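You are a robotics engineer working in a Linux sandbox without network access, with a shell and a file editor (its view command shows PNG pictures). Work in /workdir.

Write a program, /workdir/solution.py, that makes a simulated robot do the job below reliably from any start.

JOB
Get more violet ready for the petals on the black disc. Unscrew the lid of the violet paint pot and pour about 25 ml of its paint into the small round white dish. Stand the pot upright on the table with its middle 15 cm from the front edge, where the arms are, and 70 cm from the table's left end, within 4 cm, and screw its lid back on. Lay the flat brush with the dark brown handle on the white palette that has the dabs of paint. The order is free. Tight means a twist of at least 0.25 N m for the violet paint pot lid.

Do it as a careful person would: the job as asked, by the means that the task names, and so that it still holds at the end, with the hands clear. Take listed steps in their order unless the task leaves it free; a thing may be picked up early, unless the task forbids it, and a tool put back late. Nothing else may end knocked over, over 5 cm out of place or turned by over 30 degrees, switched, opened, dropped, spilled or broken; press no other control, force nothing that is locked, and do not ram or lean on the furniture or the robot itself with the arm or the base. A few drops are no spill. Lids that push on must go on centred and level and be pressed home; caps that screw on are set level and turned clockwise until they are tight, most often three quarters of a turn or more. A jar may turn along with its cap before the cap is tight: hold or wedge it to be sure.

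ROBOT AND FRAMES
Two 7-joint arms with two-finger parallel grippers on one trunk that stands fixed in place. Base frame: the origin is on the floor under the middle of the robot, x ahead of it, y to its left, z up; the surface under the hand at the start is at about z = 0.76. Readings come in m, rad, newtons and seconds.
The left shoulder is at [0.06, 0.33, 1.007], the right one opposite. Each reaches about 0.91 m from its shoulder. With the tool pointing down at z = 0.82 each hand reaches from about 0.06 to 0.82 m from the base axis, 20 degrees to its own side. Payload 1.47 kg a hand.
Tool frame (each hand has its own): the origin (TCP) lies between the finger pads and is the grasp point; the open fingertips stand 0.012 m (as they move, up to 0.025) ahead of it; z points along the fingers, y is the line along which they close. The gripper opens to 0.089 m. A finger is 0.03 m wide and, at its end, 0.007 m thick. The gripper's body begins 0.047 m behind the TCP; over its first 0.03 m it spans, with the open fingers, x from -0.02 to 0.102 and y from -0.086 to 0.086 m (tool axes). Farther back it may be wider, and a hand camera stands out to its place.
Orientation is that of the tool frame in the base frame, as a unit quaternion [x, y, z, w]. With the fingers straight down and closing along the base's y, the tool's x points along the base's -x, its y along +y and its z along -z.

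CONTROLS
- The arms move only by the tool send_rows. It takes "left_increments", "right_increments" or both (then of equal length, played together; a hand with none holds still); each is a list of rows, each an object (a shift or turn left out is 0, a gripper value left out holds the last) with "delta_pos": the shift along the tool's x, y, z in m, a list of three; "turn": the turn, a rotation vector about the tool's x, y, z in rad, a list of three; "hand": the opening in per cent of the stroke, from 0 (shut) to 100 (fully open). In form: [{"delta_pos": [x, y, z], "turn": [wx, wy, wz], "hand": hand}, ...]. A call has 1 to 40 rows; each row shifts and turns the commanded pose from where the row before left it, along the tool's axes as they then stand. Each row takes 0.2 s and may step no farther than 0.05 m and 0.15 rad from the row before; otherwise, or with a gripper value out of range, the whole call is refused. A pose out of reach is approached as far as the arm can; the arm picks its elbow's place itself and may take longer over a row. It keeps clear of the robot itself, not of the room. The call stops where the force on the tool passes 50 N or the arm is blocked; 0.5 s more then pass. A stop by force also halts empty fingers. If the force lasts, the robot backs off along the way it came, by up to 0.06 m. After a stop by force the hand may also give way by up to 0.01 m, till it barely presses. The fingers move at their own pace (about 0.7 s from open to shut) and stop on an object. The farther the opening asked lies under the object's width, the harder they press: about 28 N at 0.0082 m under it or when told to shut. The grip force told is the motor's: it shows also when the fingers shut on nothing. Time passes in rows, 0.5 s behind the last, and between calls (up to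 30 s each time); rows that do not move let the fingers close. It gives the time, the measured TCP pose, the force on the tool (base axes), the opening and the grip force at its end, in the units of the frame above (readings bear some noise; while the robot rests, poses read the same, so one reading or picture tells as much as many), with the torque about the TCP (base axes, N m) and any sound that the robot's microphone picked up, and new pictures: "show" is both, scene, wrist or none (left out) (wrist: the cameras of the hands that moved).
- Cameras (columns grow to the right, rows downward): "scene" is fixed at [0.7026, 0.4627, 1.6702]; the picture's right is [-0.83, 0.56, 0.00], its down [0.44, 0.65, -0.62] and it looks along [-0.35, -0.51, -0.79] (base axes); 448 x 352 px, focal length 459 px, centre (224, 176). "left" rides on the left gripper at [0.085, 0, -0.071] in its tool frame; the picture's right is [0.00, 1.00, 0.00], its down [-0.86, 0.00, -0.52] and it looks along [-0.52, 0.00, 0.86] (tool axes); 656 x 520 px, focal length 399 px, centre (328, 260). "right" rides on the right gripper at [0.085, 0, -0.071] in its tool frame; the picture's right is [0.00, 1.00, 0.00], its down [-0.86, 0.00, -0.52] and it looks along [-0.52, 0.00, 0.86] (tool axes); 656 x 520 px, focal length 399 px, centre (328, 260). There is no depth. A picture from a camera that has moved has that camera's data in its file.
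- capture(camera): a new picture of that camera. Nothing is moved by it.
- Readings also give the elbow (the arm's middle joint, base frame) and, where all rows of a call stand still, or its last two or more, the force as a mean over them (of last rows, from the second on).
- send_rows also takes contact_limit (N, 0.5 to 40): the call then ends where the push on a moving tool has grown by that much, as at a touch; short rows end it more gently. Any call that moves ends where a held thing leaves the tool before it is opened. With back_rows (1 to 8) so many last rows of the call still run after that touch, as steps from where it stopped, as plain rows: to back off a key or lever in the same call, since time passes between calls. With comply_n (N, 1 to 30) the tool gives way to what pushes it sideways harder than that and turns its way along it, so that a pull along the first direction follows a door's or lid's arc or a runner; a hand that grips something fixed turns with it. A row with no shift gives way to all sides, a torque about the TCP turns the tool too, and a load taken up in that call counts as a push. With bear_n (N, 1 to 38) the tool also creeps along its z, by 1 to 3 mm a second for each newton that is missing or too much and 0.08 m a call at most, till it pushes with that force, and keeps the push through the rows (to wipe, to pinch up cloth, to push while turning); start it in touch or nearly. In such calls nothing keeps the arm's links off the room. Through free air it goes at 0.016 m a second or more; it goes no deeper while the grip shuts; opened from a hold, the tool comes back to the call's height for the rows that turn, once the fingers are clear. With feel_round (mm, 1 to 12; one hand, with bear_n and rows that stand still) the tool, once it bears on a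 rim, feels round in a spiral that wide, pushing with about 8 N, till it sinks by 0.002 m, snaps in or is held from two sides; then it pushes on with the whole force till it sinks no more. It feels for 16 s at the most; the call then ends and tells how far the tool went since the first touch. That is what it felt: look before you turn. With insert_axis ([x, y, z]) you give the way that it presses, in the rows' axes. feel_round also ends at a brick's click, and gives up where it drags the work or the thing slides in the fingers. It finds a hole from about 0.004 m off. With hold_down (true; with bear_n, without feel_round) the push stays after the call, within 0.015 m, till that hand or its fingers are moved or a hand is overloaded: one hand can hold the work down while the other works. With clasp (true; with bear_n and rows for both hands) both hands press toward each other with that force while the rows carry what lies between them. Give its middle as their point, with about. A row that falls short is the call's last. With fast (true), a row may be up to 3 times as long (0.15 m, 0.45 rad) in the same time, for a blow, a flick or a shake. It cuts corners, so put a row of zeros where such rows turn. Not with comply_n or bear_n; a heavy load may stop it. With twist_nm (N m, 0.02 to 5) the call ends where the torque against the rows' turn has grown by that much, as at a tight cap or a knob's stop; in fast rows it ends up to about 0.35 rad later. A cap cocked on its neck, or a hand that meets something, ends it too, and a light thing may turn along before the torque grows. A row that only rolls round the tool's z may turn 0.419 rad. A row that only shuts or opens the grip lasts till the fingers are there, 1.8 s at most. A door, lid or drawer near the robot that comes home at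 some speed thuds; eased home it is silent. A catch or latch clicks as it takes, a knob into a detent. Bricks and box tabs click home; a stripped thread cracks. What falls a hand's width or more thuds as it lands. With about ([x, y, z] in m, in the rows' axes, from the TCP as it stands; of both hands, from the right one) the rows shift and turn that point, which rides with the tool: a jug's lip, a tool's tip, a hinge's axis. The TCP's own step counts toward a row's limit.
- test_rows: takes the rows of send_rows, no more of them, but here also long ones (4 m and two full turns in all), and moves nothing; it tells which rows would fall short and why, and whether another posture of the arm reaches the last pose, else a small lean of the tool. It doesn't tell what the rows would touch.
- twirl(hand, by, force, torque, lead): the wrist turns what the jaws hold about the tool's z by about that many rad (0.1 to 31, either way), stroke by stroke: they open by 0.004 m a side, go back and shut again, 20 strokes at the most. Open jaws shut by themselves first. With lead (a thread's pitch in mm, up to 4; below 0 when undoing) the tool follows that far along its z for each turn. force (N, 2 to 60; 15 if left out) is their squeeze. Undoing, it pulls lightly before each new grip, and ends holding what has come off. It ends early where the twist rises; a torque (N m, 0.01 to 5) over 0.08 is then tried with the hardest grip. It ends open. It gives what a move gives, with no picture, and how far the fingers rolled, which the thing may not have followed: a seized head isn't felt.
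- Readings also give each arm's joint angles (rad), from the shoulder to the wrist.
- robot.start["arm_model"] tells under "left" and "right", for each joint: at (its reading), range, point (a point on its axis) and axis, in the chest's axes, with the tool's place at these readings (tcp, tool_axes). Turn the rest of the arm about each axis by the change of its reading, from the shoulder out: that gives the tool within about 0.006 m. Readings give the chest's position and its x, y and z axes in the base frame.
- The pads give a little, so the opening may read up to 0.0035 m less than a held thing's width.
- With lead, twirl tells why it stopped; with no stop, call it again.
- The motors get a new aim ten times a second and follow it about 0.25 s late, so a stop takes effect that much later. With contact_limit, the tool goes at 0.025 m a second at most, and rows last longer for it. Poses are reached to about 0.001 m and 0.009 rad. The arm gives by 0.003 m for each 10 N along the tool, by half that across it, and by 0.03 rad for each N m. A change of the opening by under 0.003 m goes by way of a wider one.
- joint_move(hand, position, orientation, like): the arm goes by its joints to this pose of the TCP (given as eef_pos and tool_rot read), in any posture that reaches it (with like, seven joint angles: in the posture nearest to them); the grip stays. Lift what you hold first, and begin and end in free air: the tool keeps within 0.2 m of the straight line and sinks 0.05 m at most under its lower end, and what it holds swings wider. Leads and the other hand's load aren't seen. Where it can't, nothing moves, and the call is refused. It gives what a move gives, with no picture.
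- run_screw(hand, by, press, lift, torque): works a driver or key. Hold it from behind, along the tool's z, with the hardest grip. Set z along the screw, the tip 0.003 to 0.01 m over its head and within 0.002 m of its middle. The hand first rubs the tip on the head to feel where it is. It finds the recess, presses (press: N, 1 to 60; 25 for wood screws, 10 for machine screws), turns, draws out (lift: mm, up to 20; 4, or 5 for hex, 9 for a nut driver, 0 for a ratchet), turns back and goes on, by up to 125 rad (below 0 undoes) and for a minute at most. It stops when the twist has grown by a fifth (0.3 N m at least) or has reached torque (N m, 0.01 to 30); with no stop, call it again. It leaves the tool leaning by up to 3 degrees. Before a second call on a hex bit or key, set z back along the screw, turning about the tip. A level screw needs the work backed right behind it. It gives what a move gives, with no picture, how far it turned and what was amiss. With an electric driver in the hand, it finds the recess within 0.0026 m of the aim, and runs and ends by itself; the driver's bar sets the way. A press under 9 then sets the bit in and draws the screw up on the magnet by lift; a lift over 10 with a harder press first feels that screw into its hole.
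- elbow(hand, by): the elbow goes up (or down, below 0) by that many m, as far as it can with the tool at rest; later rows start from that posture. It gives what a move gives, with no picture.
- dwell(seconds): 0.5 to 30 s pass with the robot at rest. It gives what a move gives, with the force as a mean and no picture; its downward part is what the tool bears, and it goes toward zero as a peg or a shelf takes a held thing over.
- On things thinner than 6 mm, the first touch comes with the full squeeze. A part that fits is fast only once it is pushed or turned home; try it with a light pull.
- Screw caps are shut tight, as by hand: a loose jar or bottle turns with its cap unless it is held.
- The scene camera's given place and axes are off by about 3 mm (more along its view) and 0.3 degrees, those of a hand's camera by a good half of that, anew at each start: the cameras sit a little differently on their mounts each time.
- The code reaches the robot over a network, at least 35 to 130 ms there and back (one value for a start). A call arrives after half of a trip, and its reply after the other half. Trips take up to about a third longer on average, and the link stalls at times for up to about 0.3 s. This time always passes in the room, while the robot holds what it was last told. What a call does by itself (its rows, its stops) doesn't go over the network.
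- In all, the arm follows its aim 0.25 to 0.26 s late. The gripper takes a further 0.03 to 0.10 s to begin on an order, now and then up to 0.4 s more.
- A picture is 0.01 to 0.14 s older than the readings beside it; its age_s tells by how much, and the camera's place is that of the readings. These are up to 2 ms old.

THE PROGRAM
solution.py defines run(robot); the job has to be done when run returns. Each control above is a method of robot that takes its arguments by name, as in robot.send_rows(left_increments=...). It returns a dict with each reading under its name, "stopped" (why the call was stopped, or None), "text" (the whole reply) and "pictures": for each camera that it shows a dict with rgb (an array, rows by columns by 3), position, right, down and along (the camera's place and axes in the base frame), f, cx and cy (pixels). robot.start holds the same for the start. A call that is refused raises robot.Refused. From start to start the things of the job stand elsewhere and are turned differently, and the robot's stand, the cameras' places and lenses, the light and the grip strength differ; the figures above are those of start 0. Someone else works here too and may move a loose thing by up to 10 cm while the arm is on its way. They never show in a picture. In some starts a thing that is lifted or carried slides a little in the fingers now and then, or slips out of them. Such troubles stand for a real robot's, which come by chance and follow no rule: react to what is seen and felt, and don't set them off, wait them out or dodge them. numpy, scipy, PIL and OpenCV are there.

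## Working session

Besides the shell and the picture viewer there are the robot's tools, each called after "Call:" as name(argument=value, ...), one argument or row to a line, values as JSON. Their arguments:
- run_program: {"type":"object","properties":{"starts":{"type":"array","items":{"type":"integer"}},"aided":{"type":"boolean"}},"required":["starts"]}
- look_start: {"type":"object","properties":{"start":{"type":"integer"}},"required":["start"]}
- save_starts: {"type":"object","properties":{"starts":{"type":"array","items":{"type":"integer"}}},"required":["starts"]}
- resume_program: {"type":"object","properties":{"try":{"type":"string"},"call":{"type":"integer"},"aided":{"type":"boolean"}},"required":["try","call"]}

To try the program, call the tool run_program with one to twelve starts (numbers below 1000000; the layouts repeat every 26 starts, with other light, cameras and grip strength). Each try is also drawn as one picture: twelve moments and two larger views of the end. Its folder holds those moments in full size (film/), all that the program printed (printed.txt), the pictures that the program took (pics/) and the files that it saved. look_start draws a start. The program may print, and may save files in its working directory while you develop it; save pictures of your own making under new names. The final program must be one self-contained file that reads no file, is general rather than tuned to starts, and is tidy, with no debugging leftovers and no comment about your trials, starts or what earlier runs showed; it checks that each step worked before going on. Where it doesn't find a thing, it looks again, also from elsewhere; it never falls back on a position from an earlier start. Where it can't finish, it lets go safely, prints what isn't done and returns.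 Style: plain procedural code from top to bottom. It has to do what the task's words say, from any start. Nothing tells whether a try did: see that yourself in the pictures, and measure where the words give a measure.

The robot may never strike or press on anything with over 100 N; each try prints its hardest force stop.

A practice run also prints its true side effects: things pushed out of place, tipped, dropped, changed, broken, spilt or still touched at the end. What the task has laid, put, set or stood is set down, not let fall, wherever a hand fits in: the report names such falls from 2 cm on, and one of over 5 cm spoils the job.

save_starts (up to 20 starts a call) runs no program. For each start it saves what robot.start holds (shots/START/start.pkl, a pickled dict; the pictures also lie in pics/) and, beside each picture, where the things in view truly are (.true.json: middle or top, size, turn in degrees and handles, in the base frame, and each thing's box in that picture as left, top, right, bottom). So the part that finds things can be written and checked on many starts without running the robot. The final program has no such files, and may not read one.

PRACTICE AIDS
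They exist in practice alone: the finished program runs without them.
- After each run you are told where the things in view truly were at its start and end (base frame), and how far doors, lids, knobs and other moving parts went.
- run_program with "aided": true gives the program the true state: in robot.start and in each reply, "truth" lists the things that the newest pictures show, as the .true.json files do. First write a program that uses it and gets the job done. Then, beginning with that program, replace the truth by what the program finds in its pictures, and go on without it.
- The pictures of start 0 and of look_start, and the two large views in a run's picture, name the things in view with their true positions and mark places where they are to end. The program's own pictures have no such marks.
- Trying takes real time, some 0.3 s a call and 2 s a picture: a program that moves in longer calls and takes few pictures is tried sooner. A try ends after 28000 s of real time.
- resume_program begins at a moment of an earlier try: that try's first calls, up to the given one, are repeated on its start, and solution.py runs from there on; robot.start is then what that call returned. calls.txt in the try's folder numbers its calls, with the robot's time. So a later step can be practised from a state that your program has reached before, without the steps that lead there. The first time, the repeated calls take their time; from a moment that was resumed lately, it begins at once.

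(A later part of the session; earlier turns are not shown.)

```bash
cd /workdir && cat p_head.py p_move.py
```

```text
"""Pour violet paint into the dish, stand and close the pot, and lay the brown brush on the palette."""
import re
from itertools import combinations

import cv2
import numpy as np
from scipy.ndimage import gaussian_filter1d, map_coordinates
from scipy.optimize import least_squares
from scipy.spatial.transform import Rotation

TABLE_Z = 0.76
POT_HEIGHT = 0.0735            # foot to the top of the shut lid
POT_RADIUS = 0.025
LID_HEIGHT = 0.0135
LID_RADIUS = 0.0215
NECK_RADIUS = 0.0187
TOP_Z = {'pot': TABLE_Z + POT_HEIGHT, 'lid': TABLE_Z + LID_HEIGHT}
DISH_RIM_Z = 0.788
DISH_RADIUS = 0.0425
PALETTE_SIZE = (0.26, 0.182)
PALETTE_RIM_Z = 0.771
BRUSH_Z = 0.765
PAINT_ML = 25.0
FULL_DEPTH = 0.0147            # from the dish's rim down to the level of that much paint
FULL_RADIUS = 0.0351           # the dish's inner radius at that level
WALL_FLARE = 0.36
PUDDLE_Z = 0.768
PUDDLE_THICKNESS = 0.0055
DRY_TILT, FIRST_TILT = 35.0, 60.0      # degrees: well short of pouring, and a first small helping
ML_PER_DEGREE = 1.9
RUN_ON_ML = 0.5                # what tipping again brings even at the same angle
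FROM_FRONT, FROM_LEFT = 0.15, 0.70
TWIST = 0.45                   # N m, well over what counts as tight

SHOULDER = {'left': np.array([0.06, 0.33]), 'right': np.array([0.06, -0.33])}
SIDE = {'left': 1, 'right': -1}
UP = np.array([0.0, 0.0, 1.0])
TIP = 0.0245                   # fingertips ahead of the TCP
OVER_LID = 0.0045              # TCP over the lid's top when gripping the pot by it
OVER_NECK = 0.075              # how far over its place on the pot the lid waits
OVER_FOOT = 0.026              # TCP over the pot's foot when gripping its body
LIP = np.array([-0.044, 0.0, 0.019])   # the pouring lip in the frame of the hand that holds the body
HANDOVER_Z = 0.965
HANDOVER_AREA = (0.38, 0.05), (0.52, 0.28)
TURNING_AREA = 0.43, 0.25      # no farther out than this has the left hand room to tip things over
FACING = 180                   # azimuth of the left hand over the pot and the lid
LOW_PITCH = 68                 # pitch of the left hand on a thing that it is to tip over by a quarter turn
# Poses: TCP x, y, z, then the tool's azimuth and pitch in degrees.
FIRST_VIEWS = [{'left': (0.33, 0.62, 1.15, 80, 100), 'right': (0.34, -0.15, 1.15, 0, 108)},
               {'left': (0.42, 0.70, 1.10, 70, 100)},
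               {'left': (0.34, 0.20, 1.15, 0, 108), 'right': (0.58, -0.16, 1.10, 0, 100)}]
MORE_VIEWS = {'front edge': [(0.34, 0.10, 1.20, 10, 108), (0.30, 0.16, 1.08, -5, 108)],
              'left end': [(0.42, 0.74, 1.12, 85, 108), (0.30, 0.58, 1.22, 75, 92)]}
PARK = {'left': (0.34, 0.42, 1.10, 150, 90), 'right': (0.40, -0.30, 1.08, 180, 90)}
WAITING = (0.46, -0.14, 0.93, 90, 0)
ASIDE = (0.50, -0.32, 1.00, 90, 0)
# Spots of the table that each hand looks at when it searches.
SEARCH = {'left': [(0.38, 0.20), (0.38, -0.05), (0.60, 0.12), (0.36, 0.42), (0.60, 0.38), (0.36, -0.20)],
          'right': [(0.60, -0.15), (0.38, -0.12), (0.62, 0.08), (0.52, -0.40), (0.38, 0.10)]}

latest = {}                    # the newest readings


class NotDone(Exception):
    """A step that could not be finished."""


# ---------------------------------------------------------------- moving


def note(reply):
    latest.update(reply)
    return reply


def turn(vector):
    return Rotation.from_rotvec(vector).as_matrix()


def tool(azimuth, pitch=90.0):
    """Tool axes with the fingers pitched down toward this azimuth (degrees) and closing level."""
    azimuth, pitch = np.radians([azimuth, pitch])
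    z = np.array([np.cos(azimuth) * np.cos(pitch), np.sin(azimuth) * np.cos(pitch), -np.sin(pitch)])
    y = np.array([-np.sin(azimuth), np.cos(azimuth), 0.0])
    return np.column_stack([np.cross(y, z), y, z])


def stance(view):
    return np.array(view[:3], float), tool(*view[3:])


def pose(hand):
    return np.array(latest[hand + '_eef_pos'], float), Rotation.from_quat(latest[hand + '_tool_rot']).as_matrix()


def width(hand):
    return latest[hand + '_gripper_width']


def bearing(hand, place):
    return np.degrees(np.arctan2(*(place[:2] - SHOULDER[hand])[::-1]))


def azimuth_of(axes):
    return np.degrees(np.arctan2(-axes[0, 1], axes[1, 1]))


def wrapped(degrees):
    return (degrees + 180) % 360 - 180


def wrist_angle(hand, place, azimuth):
    """About where the last joint stands, in degrees, with the tool pointing down; its range ends near +-175."""
    return wrapped(SIDE[hand] * (azimuth - bearing(hand, place)) - 180)


def between(first, second, share):
    spin = Rotation.from_matrix(first[1].T @ second[1]).as_rotvec()
    return first[0] + share * (second[0] - first[0]), first[1] @ turn(share * spin)


def follow(robot, paths, speed=0.24, spin=0.72, opening=None, rest=2, **options):
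    """Take each named hand through its list of poses, easing in and out. Gives why it was stopped, or None."""
    paths = {hand: [pose(hand)] + list(path) for hand, path in paths.items()}
    times = {}
    for hand, path in paths.items():
        legs = [max(np.linalg.norm(b[0] - a[0]) / speed, Rotation.from_matrix(a[1].T @ b[1]).magnitude() / spin, 1e-6)
                for a, b in zip(path, path[1:])]
        times[hand] = np.r_[0, np.cumsum(legs)]
    count = int(np.ceil(1.5 * max(t[-1] for t in times.values()) / 0.2))
    shares = np.linspace(0, 1, count + 1)
    rows = {}
    for hand, path in paths.items():
        at = np.interp(shares ** 2 * (3 - 2 * shares) * times[hand][-1], times[hand], np.arange(len(path)))
        leg = np.minimum(at.astype(int), len(path) - 2)
        poses = [between(path[k], path[k + 1], share - k) for k, share in zip(leg, at)]
        rows[hand] = [{'delta_pos': (a[1].T @ (b[0] - a[0])).tolist(),
                       'turn': Rotation.from_matrix(a[1].T @ b[1]).as_rotvec().tolist()}
                      for a, b in zip(poses, poses[1:])] + [{} for _ in range(rest)]
        if opening is not None:
            rows[hand][0]['hand'] = opening
    for first in range(0, count + rest, 40):
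        reply = note(robot.send_rows(**{hand + '_increments': rows[hand][first:first + 40] for hand in rows}, **options))
        if reply['stopped']:
            return reply['stopped']
    return None


def move(robot, hand, place, axes=None, **options):
    return follow(robot, {hand: [(np.array(place, float), pose(hand)[1] if axes is None else axes)]}, **options)


def shift(robot, hand, by, **options):
    return move(robot, hand, pose(hand)[0] + by, **options)


def way_to(hand, place, axes):
    """Poses to a downward goal, turning round whichever way keeps the wrist inside its range."""
    start = pose(hand)
    yaw = wrapped(azimuth_of(axes) - azimuth_of(start[1]))
    wrist = np.degrees(latest[hand + '_joint angles'][6])
    wrist += SIDE[hand] * (yaw - wrapped(bearing(hand, place) - bearing(hand, start[0])))
    if abs(wrist) > 180:
        yaw -= SIDE[hand] * np.sign(wrist) * 360
    unturned = place, turn(-np.radians(yaw) * UP) @ axes
    path = [(share, *between(start, unturned, share)) for share in np.linspace(0, 1, 9)[1:]]
    return [(at, turn(share * np.radians(yaw) * UP) @ leaning) for share, at, leaning in path]


def travel(robot, hand, place, axes, clear=0.92, **options):
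    """Go to a downward pose, over the things on the table where it lies far off."""
    place, here = np.array(place, float), pose(hand)[0]
    far = np.linalg.norm(place[:2] - here[:2]) > 0.03
    if far and here[2] < clear - 0.01:
        shift(robot, hand, (clear - here[2]) * UP, rest=0)
    path = way_to(hand, place + max(clear - place[2], 0) * far * UP, axes)
    stopped = follow(robot, {hand: path + [(place, axes)]}, **options)
    return stopped or (None if np.linalg.norm(pose(hand)[0] - place) < 0.015 else 'out of reach')


def touch(robot, hand, place, limit):
    """Creep to place; True if something was met on the way."""
    return move(robot, hand, place, speed=0.025, rest=0, contact_limit=limit) is not None


def grip(robot, hand, opening):
    note(robot.send_rows(**{hand + '_increments': [{'hand': opening}]}))
    return width(hand)


def look(robot, hand):
    pic = dict(robot.capture(camera=hand)['pictures'][hand])
    pic.update(position=np.array(pic['position'], float), opening=width(hand))
    return pic


def overlook(robot, hand, spot, azimuth=None):
    """A picture from well above this spot of the table, or as near to it as the arm reaches."""
    out = np.asarray(spot) - SHOULDER[hand]
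    spot = SHOULDER[hand] + out * min(1.0, 0.64 / np.linalg.norm(out))
    azimuth = bearing(hand, spot) + 150 * SIDE[hand] if azimuth is None else azimuth
    travel(robot, hand, np.r_[spot + 0.05 * heading(np.radians(azimuth)), 1.09], tool(azimuth, 106), rest=1)
    return look(robot, hand)


def search(robot, hand, finder, name):
    """Look for a thing from above one spot after another, twice over."""
    for spot in SEARCH[hand] * 2:
        found = finder(overlook(robot, hand, spot))
        if found:
            return found
    raise NotDone(f'the {name} is not to be seen')


def park(robot, hand):
    travel(robot, hand, *stance(PARK[hand]), rest=1)


def dwell(robot, seconds):
    note(robot.dwell(seconds=seconds))
```

```bash
cd /workdir && cat p_job.py
```

```text
# ---------------------------------------------------------------- the table


def table_edge(pic, name):
    return find_edge(pic, 0, -1, 0.45, 0.05, 0.25) if name == 'front edge' else find_edge(pic, 1, 1, 0.5, 0.42, 0.16)


def agreed(sights):
    """The mean of the two sights of an edge that agree best, or None where no two do."""
    pairs = [(abs(a[0] - b[0]), a, b) for a, b in combinations(filter(None, sights), 2)]
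    return tuple(np.mean(min(pairs)[1:], axis=0)) if pairs and min(pairs)[0] < 0.015 else None


def survey(robot):
    """The first sight of each thing (None where there was none), and all sights of the table's edges."""
    pics = []
    for views in FIRST_VIEWS:
        follow(robot, {hand: [stance(view)] for hand, view in views.items()}, opening=100, rest=1)
        pics += [look(robot, hand) for hand in views]
    known = {'sights': {name: [table_edge(pic, name) for pic in pics] for name in MORE_VIEWS}}
    finders = {'dish': find_dish, 'palette': find_palette, 'brush': find_brush,
               'pot': lambda pic: find_violet(pic, TOP_Z['pot'])}
    pics = [pic for pic in pics if pic['position'][1] < 0.4]
    for name, finder in finders.items():
        known[name] = max(filter(None, map(finder, pics)), key=lambda found: found[0], default=None)
    return known


def find_edges(robot, known):
    """Settle where the table's edges run, from more views where no two agree yet."""
    for name, sights in known['sights'].items():
        for view in MORE_VIEWS[name]:
            if not agreed(sights):
                travel(robot, 'left', *stance(view), rest=1)
                sights.append(table_edge(look(robot, 'left'), name))
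        if not agreed(sights):
            raise NotDone(f"the table's {name} is not to be made out")
        known[name] = agreed(sights)


def standing_place(known):
    """The place on the table that the job names for the pot, eased away from the dish where that is close."""
    (front, slope), y = known['front edge'], known['left end'][0] - FROM_LEFT
    spot = np.array([front + slope * (y - 0.05) + FROM_FRONT, y])
    if known['dish']:
        gap = spot - known['dish'][1]
        spot += gap / np.linalg.norm(gap) * np.clip(DISH_RADIUS + POT_RADIUS + 0.012 - np.linalg.norm(gap), 0, 0.028)
    return spot


# ---------------------------------------------------------------- the brush


def reaching(place, along):
    """Axes of the right hand closing across this direction, leaning out as far as the reach needs."""
    azimuth = np.degrees(np.arctan2(along[1], along[0]))
    azimuth = min((azimuth, azimuth + 180), key=lambda a: abs(wrist_angle('right', place, a) + 30))
    out = place[:2] - SHOULDER['right']
    lean = np.arcsin(np.clip((np.linalg.norm(out) - 0.71) / 0.26, 0, 0.6))
    return turn(lean * np.array([out[1], -out[0], 0]) / np.linalg.norm(out)) @ tool(azimuth)


def holds_brush():
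    return 0.004 < width('right') < 0.014


def draw_nearer(robot, place, axes):
    """With shut fingers, rake the brush in from where the hand leans too far across it to pinch it."""
    outward = np.sign(axes[2, 1]) * axes[:, 1] * [1, 1, 0]
    place = place + 0.022 * outward
    move(robot, 'right', place + 0.025 * UP, reaching(place[:2], axes[:, 0]), speed=0.1, opening=0, rest=3)
    touch(robot, 'right', place - 0.008 * UP, 2.5)
    shift(robot, 'right', 0.001 * UP, rest=1)
    touch(robot, 'right', pose('right')[0] - 0.04 * outward, 4)
    shift(robot, 'right', 0.01 * outward + 0.04 * UP, speed=0.1, rest=0)


def pick_brush(robot, known):
    """Close the right hand on the brush and lift it. Gives its head's direction in the tool frame, or None."""
    for _ in range(8):
        _, middle, head = known['brush']
        axes = reaching(middle, head)
        place = np.r_[middle, BRUSH_Z] - (TIP - 0.002) * axes[:, 2]
        travel(robot, 'right', place + 0.045 * UP, axes, clear=0.88, opening=28, rest=3)
        known['brush'] = brush = find_brush(look(robot, 'right'), middle)
        if brush is None:
            return None
        lengthwise = (brush[1] - middle) @ head
        sideways = brush[1] - middle - lengthwise * head
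        if abs(lengthwise) < 0.02 and np.linalg.norm(sideways) < 0.008 and abs(head @ brush[2]) > 0.995:
            place[:2] += sideways
            if abs(axes[2, 1]) < 0.18:
                break
            draw_nearer(robot, place, axes)
    else:
        return None
    move(robot, 'right', place + 0.018 * UP, speed=0.1)
    for opening in (16, 0):
        touch(robot, 'right', pose('right')[0] * [1, 1, 0] + (place[2] - 0.008) * UP, 2)
        grip(robot, 'right', opening)
    if holds_brush():
        shift(robot, 'right', 0.07 * UP, speed=0.12)
    return axes.T @ np.r_[head, 0] if holds_brush() else None


def put_brush(robot, palette, head):
    """Lay the held brush along the palette, beside the dabs, where the palette is last seen."""
    for _ in range(3):
        _, middle, along, aside = palette
        azimuth = azimuth_of(reaching(middle, along))
        nearer = aside * np.sign(aside @ (SHOULDER['right'] - middle))
        pic = overlook(robot, 'right', middle + 0.16 * nearer, azimuth)
        if not holds_brush():
            return
        palette = find_palette(pic, middle) or search(robot, 'right', find_palette, 'palette')
        if np.linalg.norm(palette[1] - middle) < 0.02 and abs(palette[2] @ along) > 0.98:
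            break
    _, middle, along, aside = palette
    axes = reaching(middle, along)
    pointing = axes @ head
    axes = Rotation.align_vectors([pointing * [1, 1, 0]], [pointing])[0].as_matrix() @ axes
    place = np.r_[middle + 0.016 * aside - 0.008 * pointing[:2], BRUSH_Z + 0.004] - (TIP - 0.002) * axes[:, 2]
    travel(robot, 'right', place + 0.025 * UP, axes, clear=0.88, speed=0.2)
    if holds_brush():
        touch(robot, 'right', place - 0.008 * UP, 2.5)
        shift(robot, 'right', 0.0008 * UP, rest=1)


def lies_on(brush, palette):
    _, middle, along, aside = palette
    ends = np.array([brush[1] - 0.077 * brush[2], brush[1] + 0.097 * brush[2]]) - middle
    return (np.abs(ends @ along).max() < PALETTE_SIZE[0] / 2 - 0.005
            and np.abs(ends @ aside).max() < PALETTE_SIZE[1] / 2 - 0.02)


def view_palette(robot, known):
    """Look anew at the palette and for the brush."""
    known['brush'] = None
    if known['palette']:
        middle = known['palette'][1]
        pic = overlook(robot, 'right', middle)
        known['palette'], known['brush'] = find_palette(pic, middle), find_brush(pic)


def lay_brush(robot, known):
    """See to it that the brush lies on the palette."""
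    for _ in range(6):
        known['palette'] = known['palette'] or search(robot, 'right', find_palette, 'palette')
        known['brush'] = known['brush'] or search(robot, 'right', find_brush, 'brush')
        if lies_on(known['brush'], known['palette']):
            return
        head = pick_brush(robot, known)
        if head is not None:
            put_brush(robot, known['palette'], head)
        grip(robot, 'right', 28)
        shift(robot, 'right', max(0.86 - pose('right')[0][2], 0) * UP, speed=0.15, rest=0)
        grip(robot, 'right', 100)
        if head is not None:
            view_palette(robot, known)
    raise NotDone('the brush would not stay on the palette')


# ---------------------------------------------------------------- the pot and its lid on the table


def holds_lid():
    return 0.039 < width('left') < 0.047


def holds_top():
    return 0.033 < width('left') < 0.054


def holds_body():
    return 0.044 < width('right') < 0.054


def held_lid(pic, expected):
    """Middle of the lid's top in the left tool's frame, as seen between the fingers or else as expected."""
    place, axes = pose('left')
    top = find_lid_top(pic, place - OVER_LID * UP, 0.012, np.arange(-0.018, 0.007, 0.002))
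    return expected if top is None else axes.T @ (top - place)


def quarter_turn(robot, hold, spot, height):
    """Tip over what the left hand holds at hold (tool frame) and set it down at spot, its middle at this height."""
    middle, axes = np.r_[spot, TABLE_Z + height], tool(90, LOW_PITCH + 90)
    shift(robot, 'left', 0.03 * UP, speed=0.1, rest=0)
    travel(robot, 'left', middle + 0.035 * UP - tool(90, LOW_PITCH) @ hold, tool(90, LOW_PITCH), speed=0.15, clear=0.87, rest=0)
    move(robot, 'left', middle + 0.025 * UP - axes @ hold, axes, spin=0.6)
    if holds_top():
        touch(robot, 'left', middle - 0.008 * UP - axes @ hold, 2)
        shift(robot, 'left', 0.0008 * UP, rest=1)
    return holds_top()


def leave(robot):
    """Open the leaning left hand and take it up and away from what it has set down."""
    grip(robot, 'left', 75)
    place, axes = pose('left')
    place = place - 0.04 * axes[:, 2] + 0.04 * UP
    follow(robot, {'left': [(place, axes), (place + 0.06 * UP, tool(azimuth_of(axes)))]}, speed=0.15, rest=0)


def turn_lid_over(robot, known):
    """Bring the lid from its back onto its edge, and with a new grip from there onto its rim."""
    first, second = np.array([0.005, 0.0, 0.022]), np.array([-0.005, 0.0, 0.018])
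    axes, spot = tool(90, LOW_PITCH), np.minimum(known['home'], TURNING_AREA)
    place = np.r_[known['lid'][1], TABLE_Z + LID_HEIGHT / 2] - axes @ first
    travel(robot, 'left', place + 0.025 * UP, axes, opening=66, rest=3)
    touch(robot, 'left', place - 0.01 * UP, 2.5)
    shift(robot, 'left', 0.003 * UP, rest=1)
    grip(robot, 'left', 0)
    if holds_lid() and quarter_turn(robot, first, spot, LID_RADIUS):
        known['lid'] = 1.0, spot
        grip(robot, 'left', 58)
        middle = np.r_[spot, TABLE_Z + LID_RADIUS]
        swing = [tool(90, LOW_PITCH + pitch) for pitch in range(90, -1, -15)]
        follow(robot, {'left': [(middle - axes @ second, axes) for axes in swing]}, speed=0.1, spin=0.6, rest=3)
        grip(robot, 'left', 0)
        if holds_lid():
            quarter_turn(robot, second, spot, LID_HEIGHT / 2)
    leave(robot)


def raise_pot(robot, known):
    """Look from straight above whether the pot lies on its side, and if so stand it up."""
    travel(robot, 'left', np.r_[known['pot'][1] - [0.06, 0], 0.97], tool(FACING, 106))
    lying = find_lying_pot(look(robot, 'left'))
    if lying is None:
        return
    _, middle, to_lid = lying
    azimuth = np.degrees(np.arctan2(-to_lid[1], -to_lid[0]))
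    wrist = wrist_angle('left', middle, azimuth)
    hold, axes = np.array([0.0, 0.0, 0.008]), tool(azimuth + np.clip(wrist, -155, 155) - wrist, LOW_PITCH)
    place, spot = np.r_[middle, TABLE_Z + POT_RADIUS] - axes @ hold, np.minimum(known.get('home', middle), TURNING_AREA)
    known['pot'] = 1.0, middle
    if not travel(robot, 'left', place + 0.05 * UP, axes, opening=100) and not touch(robot, 'left', place, 5):
        grip(robot, 'left', 0)
        if holds_top() and quarter_turn(robot, hold, spot, POT_HEIGHT / 2):
            known['pot'] = 1.0, spot
    leave(robot)


def sight(robot, known, name):
    """With the open left hand over the pot or the loose lid, set right way up, the middle of its top."""
    def finder(pic):
        return find_violet(pic, TOP_Z[name], known['dish']) or (find_lying_pot(pic) if name == 'pot' else None)

    for _ in range(10):
        known[name] = known[name] or search(robot, 'left', finder, name)
        top = np.r_[known[name][1], TOP_Z[name]]
        if np.linalg.norm(pose('right')[0][:2] - top[:2]) < 0.2:
            move(robot, 'right', *stance(ASIDE), speed=0.18, spin=0.4, rest=0)
        travel(robot, 'left', top + 0.09 * UP, tool(FACING), clear=0.86, opening=100)
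        pic = look(robot, 'left')
        known[name] = finder(pic)
        if known[name] is None:
            known[name] = finder(overlook(robot, 'left', top[:2]))
        elif np.linalg.norm(known[name][1] - top[:2]) < 0.025:
            seen = find_lid_top(pic, np.r_[known[name][1], top[2]], 0.012)
            if name == 'lid' and is_hollow(pic, known[name][1]):
                turn_lid_over(robot, known)
            elif seen is not None:
                known.setdefault('home', seen[:2])
                return seen
            elif name == 'pot':
                raise_pot(robot, known)
    raise NotDone(f'the {name} is not to be seen upright')


def take(robot, known, name):
    """Close the left hand on the lid, be it on the standing pot or loose on the table."""
    for _ in range(5):
        top = sight(robot, known, name)
        move(robot, 'left', top + 0.04 * UP, speed=0.15, opening=100 if name == 'pot' else 66, rest=3)
        top = find_lid_top(look(robot, 'left'), top, 0.008)
        if top is None:
            continue
        met = touch(robot, 'left', top + (OVER_LID if name == 'pot' else 0.003) * UP, 3.5)
        if name == 'lid' and met and pose('left')[0][2] < top[2] + 0.017:
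            met = shift(robot, 'left', 0.003 * UP, rest=1)
        if not met:
            grip(robot, 'left', 0)
            if holds_lid():
                return
            grip(robot, 'left', 66)
        shift(robot, 'left', 0.05 * UP, speed=0.1)
    raise NotDone(f'the {name} could not be gripped')


def put_down(robot, known, name, spot):
    """Set the pot or the lid that hangs in the left hand on the table at spot."""
    place = np.r_[spot, max(TOP_Z[name] + OVER_LID, TABLE_Z + TIP)]
    axes = pose('left')[1] if np.linalg.norm(pose('left')[0][:2] - spot) < 0.03 else tool(FACING)
    travel(robot, 'left', place + 0.025 * UP, tool(azimuth_of(axes)), speed=0.15, clear=place[2] + 0.07)
    if holds_top():
        touch(robot, 'left', place - 0.012 * UP, 3)
    known[name] = 1.0, pose('left')[0][:2]
    grip(robot, 'left', 75)
    shift(robot, 'left', 0.07 * UP, speed=0.12, rest=0)


def stand_pot(robot, known):
    """See to it that the pot stands at its place."""
    goal = standing_place(known) if 'front edge' in known and 'left end' in known else None
    if holds_top():
        put_down(robot, known, 'pot', known['home'] if goal is None else goal)
    if goal is None:
        raise NotDone('its place is not known')
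    for _ in range(5):
        if np.linalg.norm(sight(robot, known, 'pot')[:2] - goal) < 0.011:
            return
        take(robot, known, 'pot')
        put_down(robot, known, 'pot', goal)
    raise NotDone('the pot does not stay at its place')


# ---------------------------------------------------------------- the pot between the hands


def hand_over(robot, known):
    """Lift the pot by its lid and take its body in the right hand."""
    travel(robot, 'right', (0.42, -0.18, 1.05), tool(90), opening=100, rest=0)
    move(robot, 'right', *stance(WAITING), rest=0)
    for _ in range(4):
        take(robot, known, 'pot')
        stood, seat = pose('left')[0][:2], held_lid(look(robot, 'left'), np.array([0, 0, OVER_LID]))
        path = np.r_[stood, 0.9], np.r_[np.clip(stood, *HANDOVER_AREA), HANDOVER_Z]
        follow(robot, {'left': [(place, tool(FACING)) for place in path]}, speed=0.12, rest=3)
        if not holds_lid():
            continue
        place = pose('left')[0] + tool(FACING) @ (held_lid(look(robot, 'left'), seat) - seat)
        body = place - (OVER_LID + POT_HEIGHT - OVER_FOOT) * UP
        move(robot, 'right', body + [0, -0.06, 0], tool(90, 0), rest=3)
        if holds_lid() and not touch(robot, 'right', body, 5):
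            grip(robot, 'right', 0)
            if holds_body():
                place[:2] = pose('right')[0][0], pose('left')[0][1]
                grip(robot, 'left', 70)
                move(robot, 'left', place, tool(FACING), speed=0.05, rest=3)
                known['lid place'], known['holding'] = pose('left')[0], pose('right')
                known['seat'] = held_lid(look(robot, 'left'), seat)
                return
        withdraw(robot)
        if holds_lid():
            put_down(robot, known, 'pot', stood)
    raise NotDone('the pot could not be passed from hand to hand')


def withdraw(robot):
    """Open the right hand and draw it back, level, from the pot."""
    grip(robot, 'right', 100)
    follow(robot, {'right': [(pose('right')[0] - [0, 0.07, 0], tool(90, 0)), stance(WAITING)]}, speed=0.18, rest=0)


def present(robot, known):
    """With the left hand above it, bring the upright pot back to where it was unscrewed. True if both got there."""
    if travel(robot, 'left', known['lid place'] + OVER_NECK * UP, tool(FACING), speed=0.15, clear=1.02):
        return False
    place, axes = known['holding']
    return not follow(robot, {'right': [(place - [0, 0.07, 0], axes), (place, axes)]}, speed=0.15, spin=0.4, rest=3)


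def twirl(robot, **options):
    """Turn the lid. Gives how far the fingers rolled and why they stopped."""
    reply = note(robot.twirl(hand='left', **options))
    rolled = re.search(r'fingers rolled: (-?[\d.]+)', reply['text'])
    return abs(float(rolled.group(1))) if rolled else 0.0, reply['stopped'] or ''


def unscrew(robot, known):
    """Undo the lid till it comes off its thread."""
    for force in (40, 55, 60):
        if 'come off' in twirl(robot, by=-12, force=force, lead=-3)[1]:
            return
        grip(robot, 'left', 72)
        move(robot, 'left', known['lid place'], speed=0.05, rest=3)
    raise NotDone('the lid would not come off')


def clear_neck(robot, known):
    """Lift the loose lid off the neck, feeling for it there if it has slipped from the fingers."""
    for _ in range(4):
        if not holds_lid():
            grip(robot, 'left', 100)
            move(robot, 'left', known['lid place'] + 0.011 * UP, speed=0.05, rest=3)
            grip(robot, 'left', 0)
        bare = not holds_lid()
        if bare:
            grip(robot, 'left', 72)
        move(robot, 'left', known['lid place'] + 0.06 * UP, speed=0.1, rest=0)
        if bare or holds_lid():
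            return
    raise NotDone('the lid could not be lifted off the neck')


def lay_lid_aside(robot, known):
    """Lift the lid off, take the open pot out of the way and set the lid down where the pot stood."""
    clear_neck(robot, known)
    move(robot, 'right', *stance(WAITING), speed=0.18, spin=0.4, rest=0)
    known['lid'] = 1.0, known['home']
    if holds_lid():
        put_down(robot, known, 'lid', known['home'])


def open_pot(robot, known):
    unscrew(robot, known)
    lay_lid_aside(robot, known)


def seat_lid(robot, known):
    """Set the held lid over the neck, as the camera sees the two, and feel it into place. True if it is still held."""
    pic, axes = look(robot, 'left'), tool(FACING)
    expected = known['lid place'] + axes @ known['seat'] - LID_HEIGHT * UP
    collar = find_collar(pic, expected)
    if collar is not None:
        # Along x the right hand's fingers keep the pot in place.
        known['lid place'][1] += collar[1] - expected[1]
    held = held_lid(pic, known['seat'] + [0, 0, TIP - LID_HEIGHT - OVER_LID])
    place = known['lid place'] - axes @ (held - known['seat'])
    follow(robot, {'left': [(place + height * UP, axes) for height in (0.03, 0.016)]}, speed=0.08, rest=3)
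    if holds_lid():
        note(robot.send_rows(left_increments=[{}, {}, {}], bear_n=8, feel_round=6))
    return holds_lid()


def tighten(robot):
    """Turn the seated lid on. True if it went well down its thread and then took the full twist."""
    rolled, why = 0.0, ''
    while not why and rolled < 20:
        more, why = twirl(robot, by=12, force=30, torque=TWIST, lead=3)
        rolled += max(more, 1.0)
    return 'torque asked' in why and rolled > 3.0


def shut_pot(robot, known):
    """Fetch the lid, set it on the neck and turn it till it is tight."""
    for _ in range(5):
        park(robot, 'left')
        move(robot, 'right', *stance(WAITING), speed=0.18, spin=0.4, rest=0)
        take(robot, known, 'lid')
        if not present(robot, known):
            continue
        if seat_lid(robot, known):
            if tighten(robot):
                return
            unscrew(robot, known)
        lay_lid_aside(robot, known)
    raise NotDone('the lid would not screw tight')


def hand_back(robot, known):
    """Take the pot by its top in the left hand again and let it go with the right one."""
    for _ in range(3):
        grip(robot, 'left', 72)
        if np.linalg.norm(pose('right')[0] - known['holding'][0]) > 0.02 and not present(robot, known):
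            continue
        travel(robot, 'left', known['lid place'], tool(FACING), speed=0.05, rest=3)
        off = tool(FACING) @ (held_lid(look(robot, 'left'), known['seat']) - known['seat'])
        shift(robot, 'left', off, speed=0.05, rest=3)
        grip(robot, 'left', 0)
        if holds_top() or not holds_body():
            withdraw(robot)
            return
    raise NotDone('the left hand gets no hold on the pot, which stays in the right one')


# ---------------------------------------------------------------- pouring


def pour_azimuth(dish):
    """The way the pot tips: to the left, or more toward the robot where the arm would be cramped."""
    for azimuth in range(90, 150, 10):
        if np.linalg.norm(dish - 0.148 * heading(np.radians(azimuth)) - SHOULDER['right']) > 0.35:
            return azimuth
    return 150


def pouring(dish, tilt):
    """Pose of the right hand with the lip over the dish and the pot tilted by so many degrees."""
    azimuth = pour_azimuth(dish)
    height = np.interp(tilt, [0, 25, 45, 55, 70, 90], [0.185, 0.125, 0.062, 0.046, 0.032, 0.024])
    axes = tool(azimuth, tilt)
    return np.r_[dish + 0.002 * heading(np.radians(azimuth)), DISH_RIM_Z + height] - axes @ LIP, axes


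def tip(robot, dish, start, end, spin):
    tilts = np.linspace(start, end, 2 + int(abs(end - start) / 4))
    follow(robot, {'right': [pouring(dish, tilt) for tilt in tilts[1:]]}, speed=0.1, spin=spin, rest=0)


def poise(robot, known):
    """Bring the left camera beside the dish and the pot over it, short of pouring."""
    for _ in range(5):
        park(robot, 'left')
        if not known['dish']:
            move(robot, 'right', *stance(ASIDE), speed=0.15, spin=0.4)
            known['dish'] = search(robot, 'left', find_dish, 'dish')
            park(robot, 'left')
        dish = known['dish'][1]
        follow(robot, {'right': [pouring(dish, 5), pouring(dish, DRY_TILT)]}, speed=0.15, spin=0.4, rest=0)
        travel(robot, 'left', np.r_[dish + [0, 0.08], 0.975], tool(-90, 80), clear=1.02, opening=100, rest=3)
        known['dish'] = find_dish(look(robot, 'left'), dish)
        if known['dish'] and np.linalg.norm(known['dish'][1] - dish) < 0.008:
            return
    raise NotDone('the dish does not stay in sight')


def gauge(robot, known):
    """Millilitres in the dish, read once the paint has settled."""
    poured = None
    for _ in range(4):
        pic, dish = look(robot, 'left'), known['dish'][1]
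        known['dish'] = find_dish(pic, dish)
        if not known['dish'] or np.linalg.norm(known['dish'][1] - dish) > 0.008:
            poise(robot, known)
            continue
        poured, settled = paint_in_dish(pic, known['dish'][1])
        if settled or poured < 16:
            break
        dwell(robot, 2)
    if poured is None:
        raise NotDone('the paint in the dish could not be gauged')
    return poured


def pour(robot, known):
    """Tip the pot a little farther each time, till the dish holds enough."""
    poise(robot, known)
    steepest = FIRST_TILT
    for _ in range(8):
        if not holds_body():
            raise NotDone('the open pot has left the hand')
        dish = known['dish'][1]
        tip(robot, dish, DRY_TILT, steepest - 9, 0.45)
        tip(robot, dish, steepest - 9, steepest, 0.17)
        dwell(robot, 5.5)
        tip(robot, dish, steepest, steepest - 12, 0.5)
        dwell(robot, 1.5)
        tip(robot, dish, steepest - 12, DRY_TILT, 0.45)
        poured = gauge(robot, known)
        if poured > PAINT_ML - 2 or steepest >= 85:
            break
        steepest += min((PAINT_ML - RUN_ON_ML - poured) / ML_PER_DEGREE, 6.5)
    park(robot, 'left')
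    tip(robot, known['dish'][1], DRY_TILT, 0, 0.5)
    if abs(poured - PAINT_ML) > 4:
        raise NotDone(f'the dish holds about {poured:.0f} ml')


# ---------------------------------------------------------------- the whole job


def attempt(step, robot, known):
    """Run a step; where it cannot be finished, say so. True if it was."""
    try:
        step(robot, known)
    except (NotDone, robot.Refused) as why:
        print(f'Not done ({step.__name__.replace("_", " ")}): {why}')
        return False
    return True


def run(robot):
    note(robot.start)
    known = survey(robot)
    attempt(find_edges, robot, known)
    attempt(lay_brush, robot, known)
    if attempt(hand_over, robot, known):
        if attempt(open_pot, robot, known):
            attempt(pour, robot, known)
            attempt(shut_pot, robot, known)
        if not attempt(hand_back, robot, known):
            return
    attempt(stand_pot, robot, known)
    park(robot, 'left')
    move(robot, 'right', (0.42, -0.18, 1.05), tool(90), rest=0)
    view_palette(robot, known)
    attempt(lay_brush, robot, known)
```

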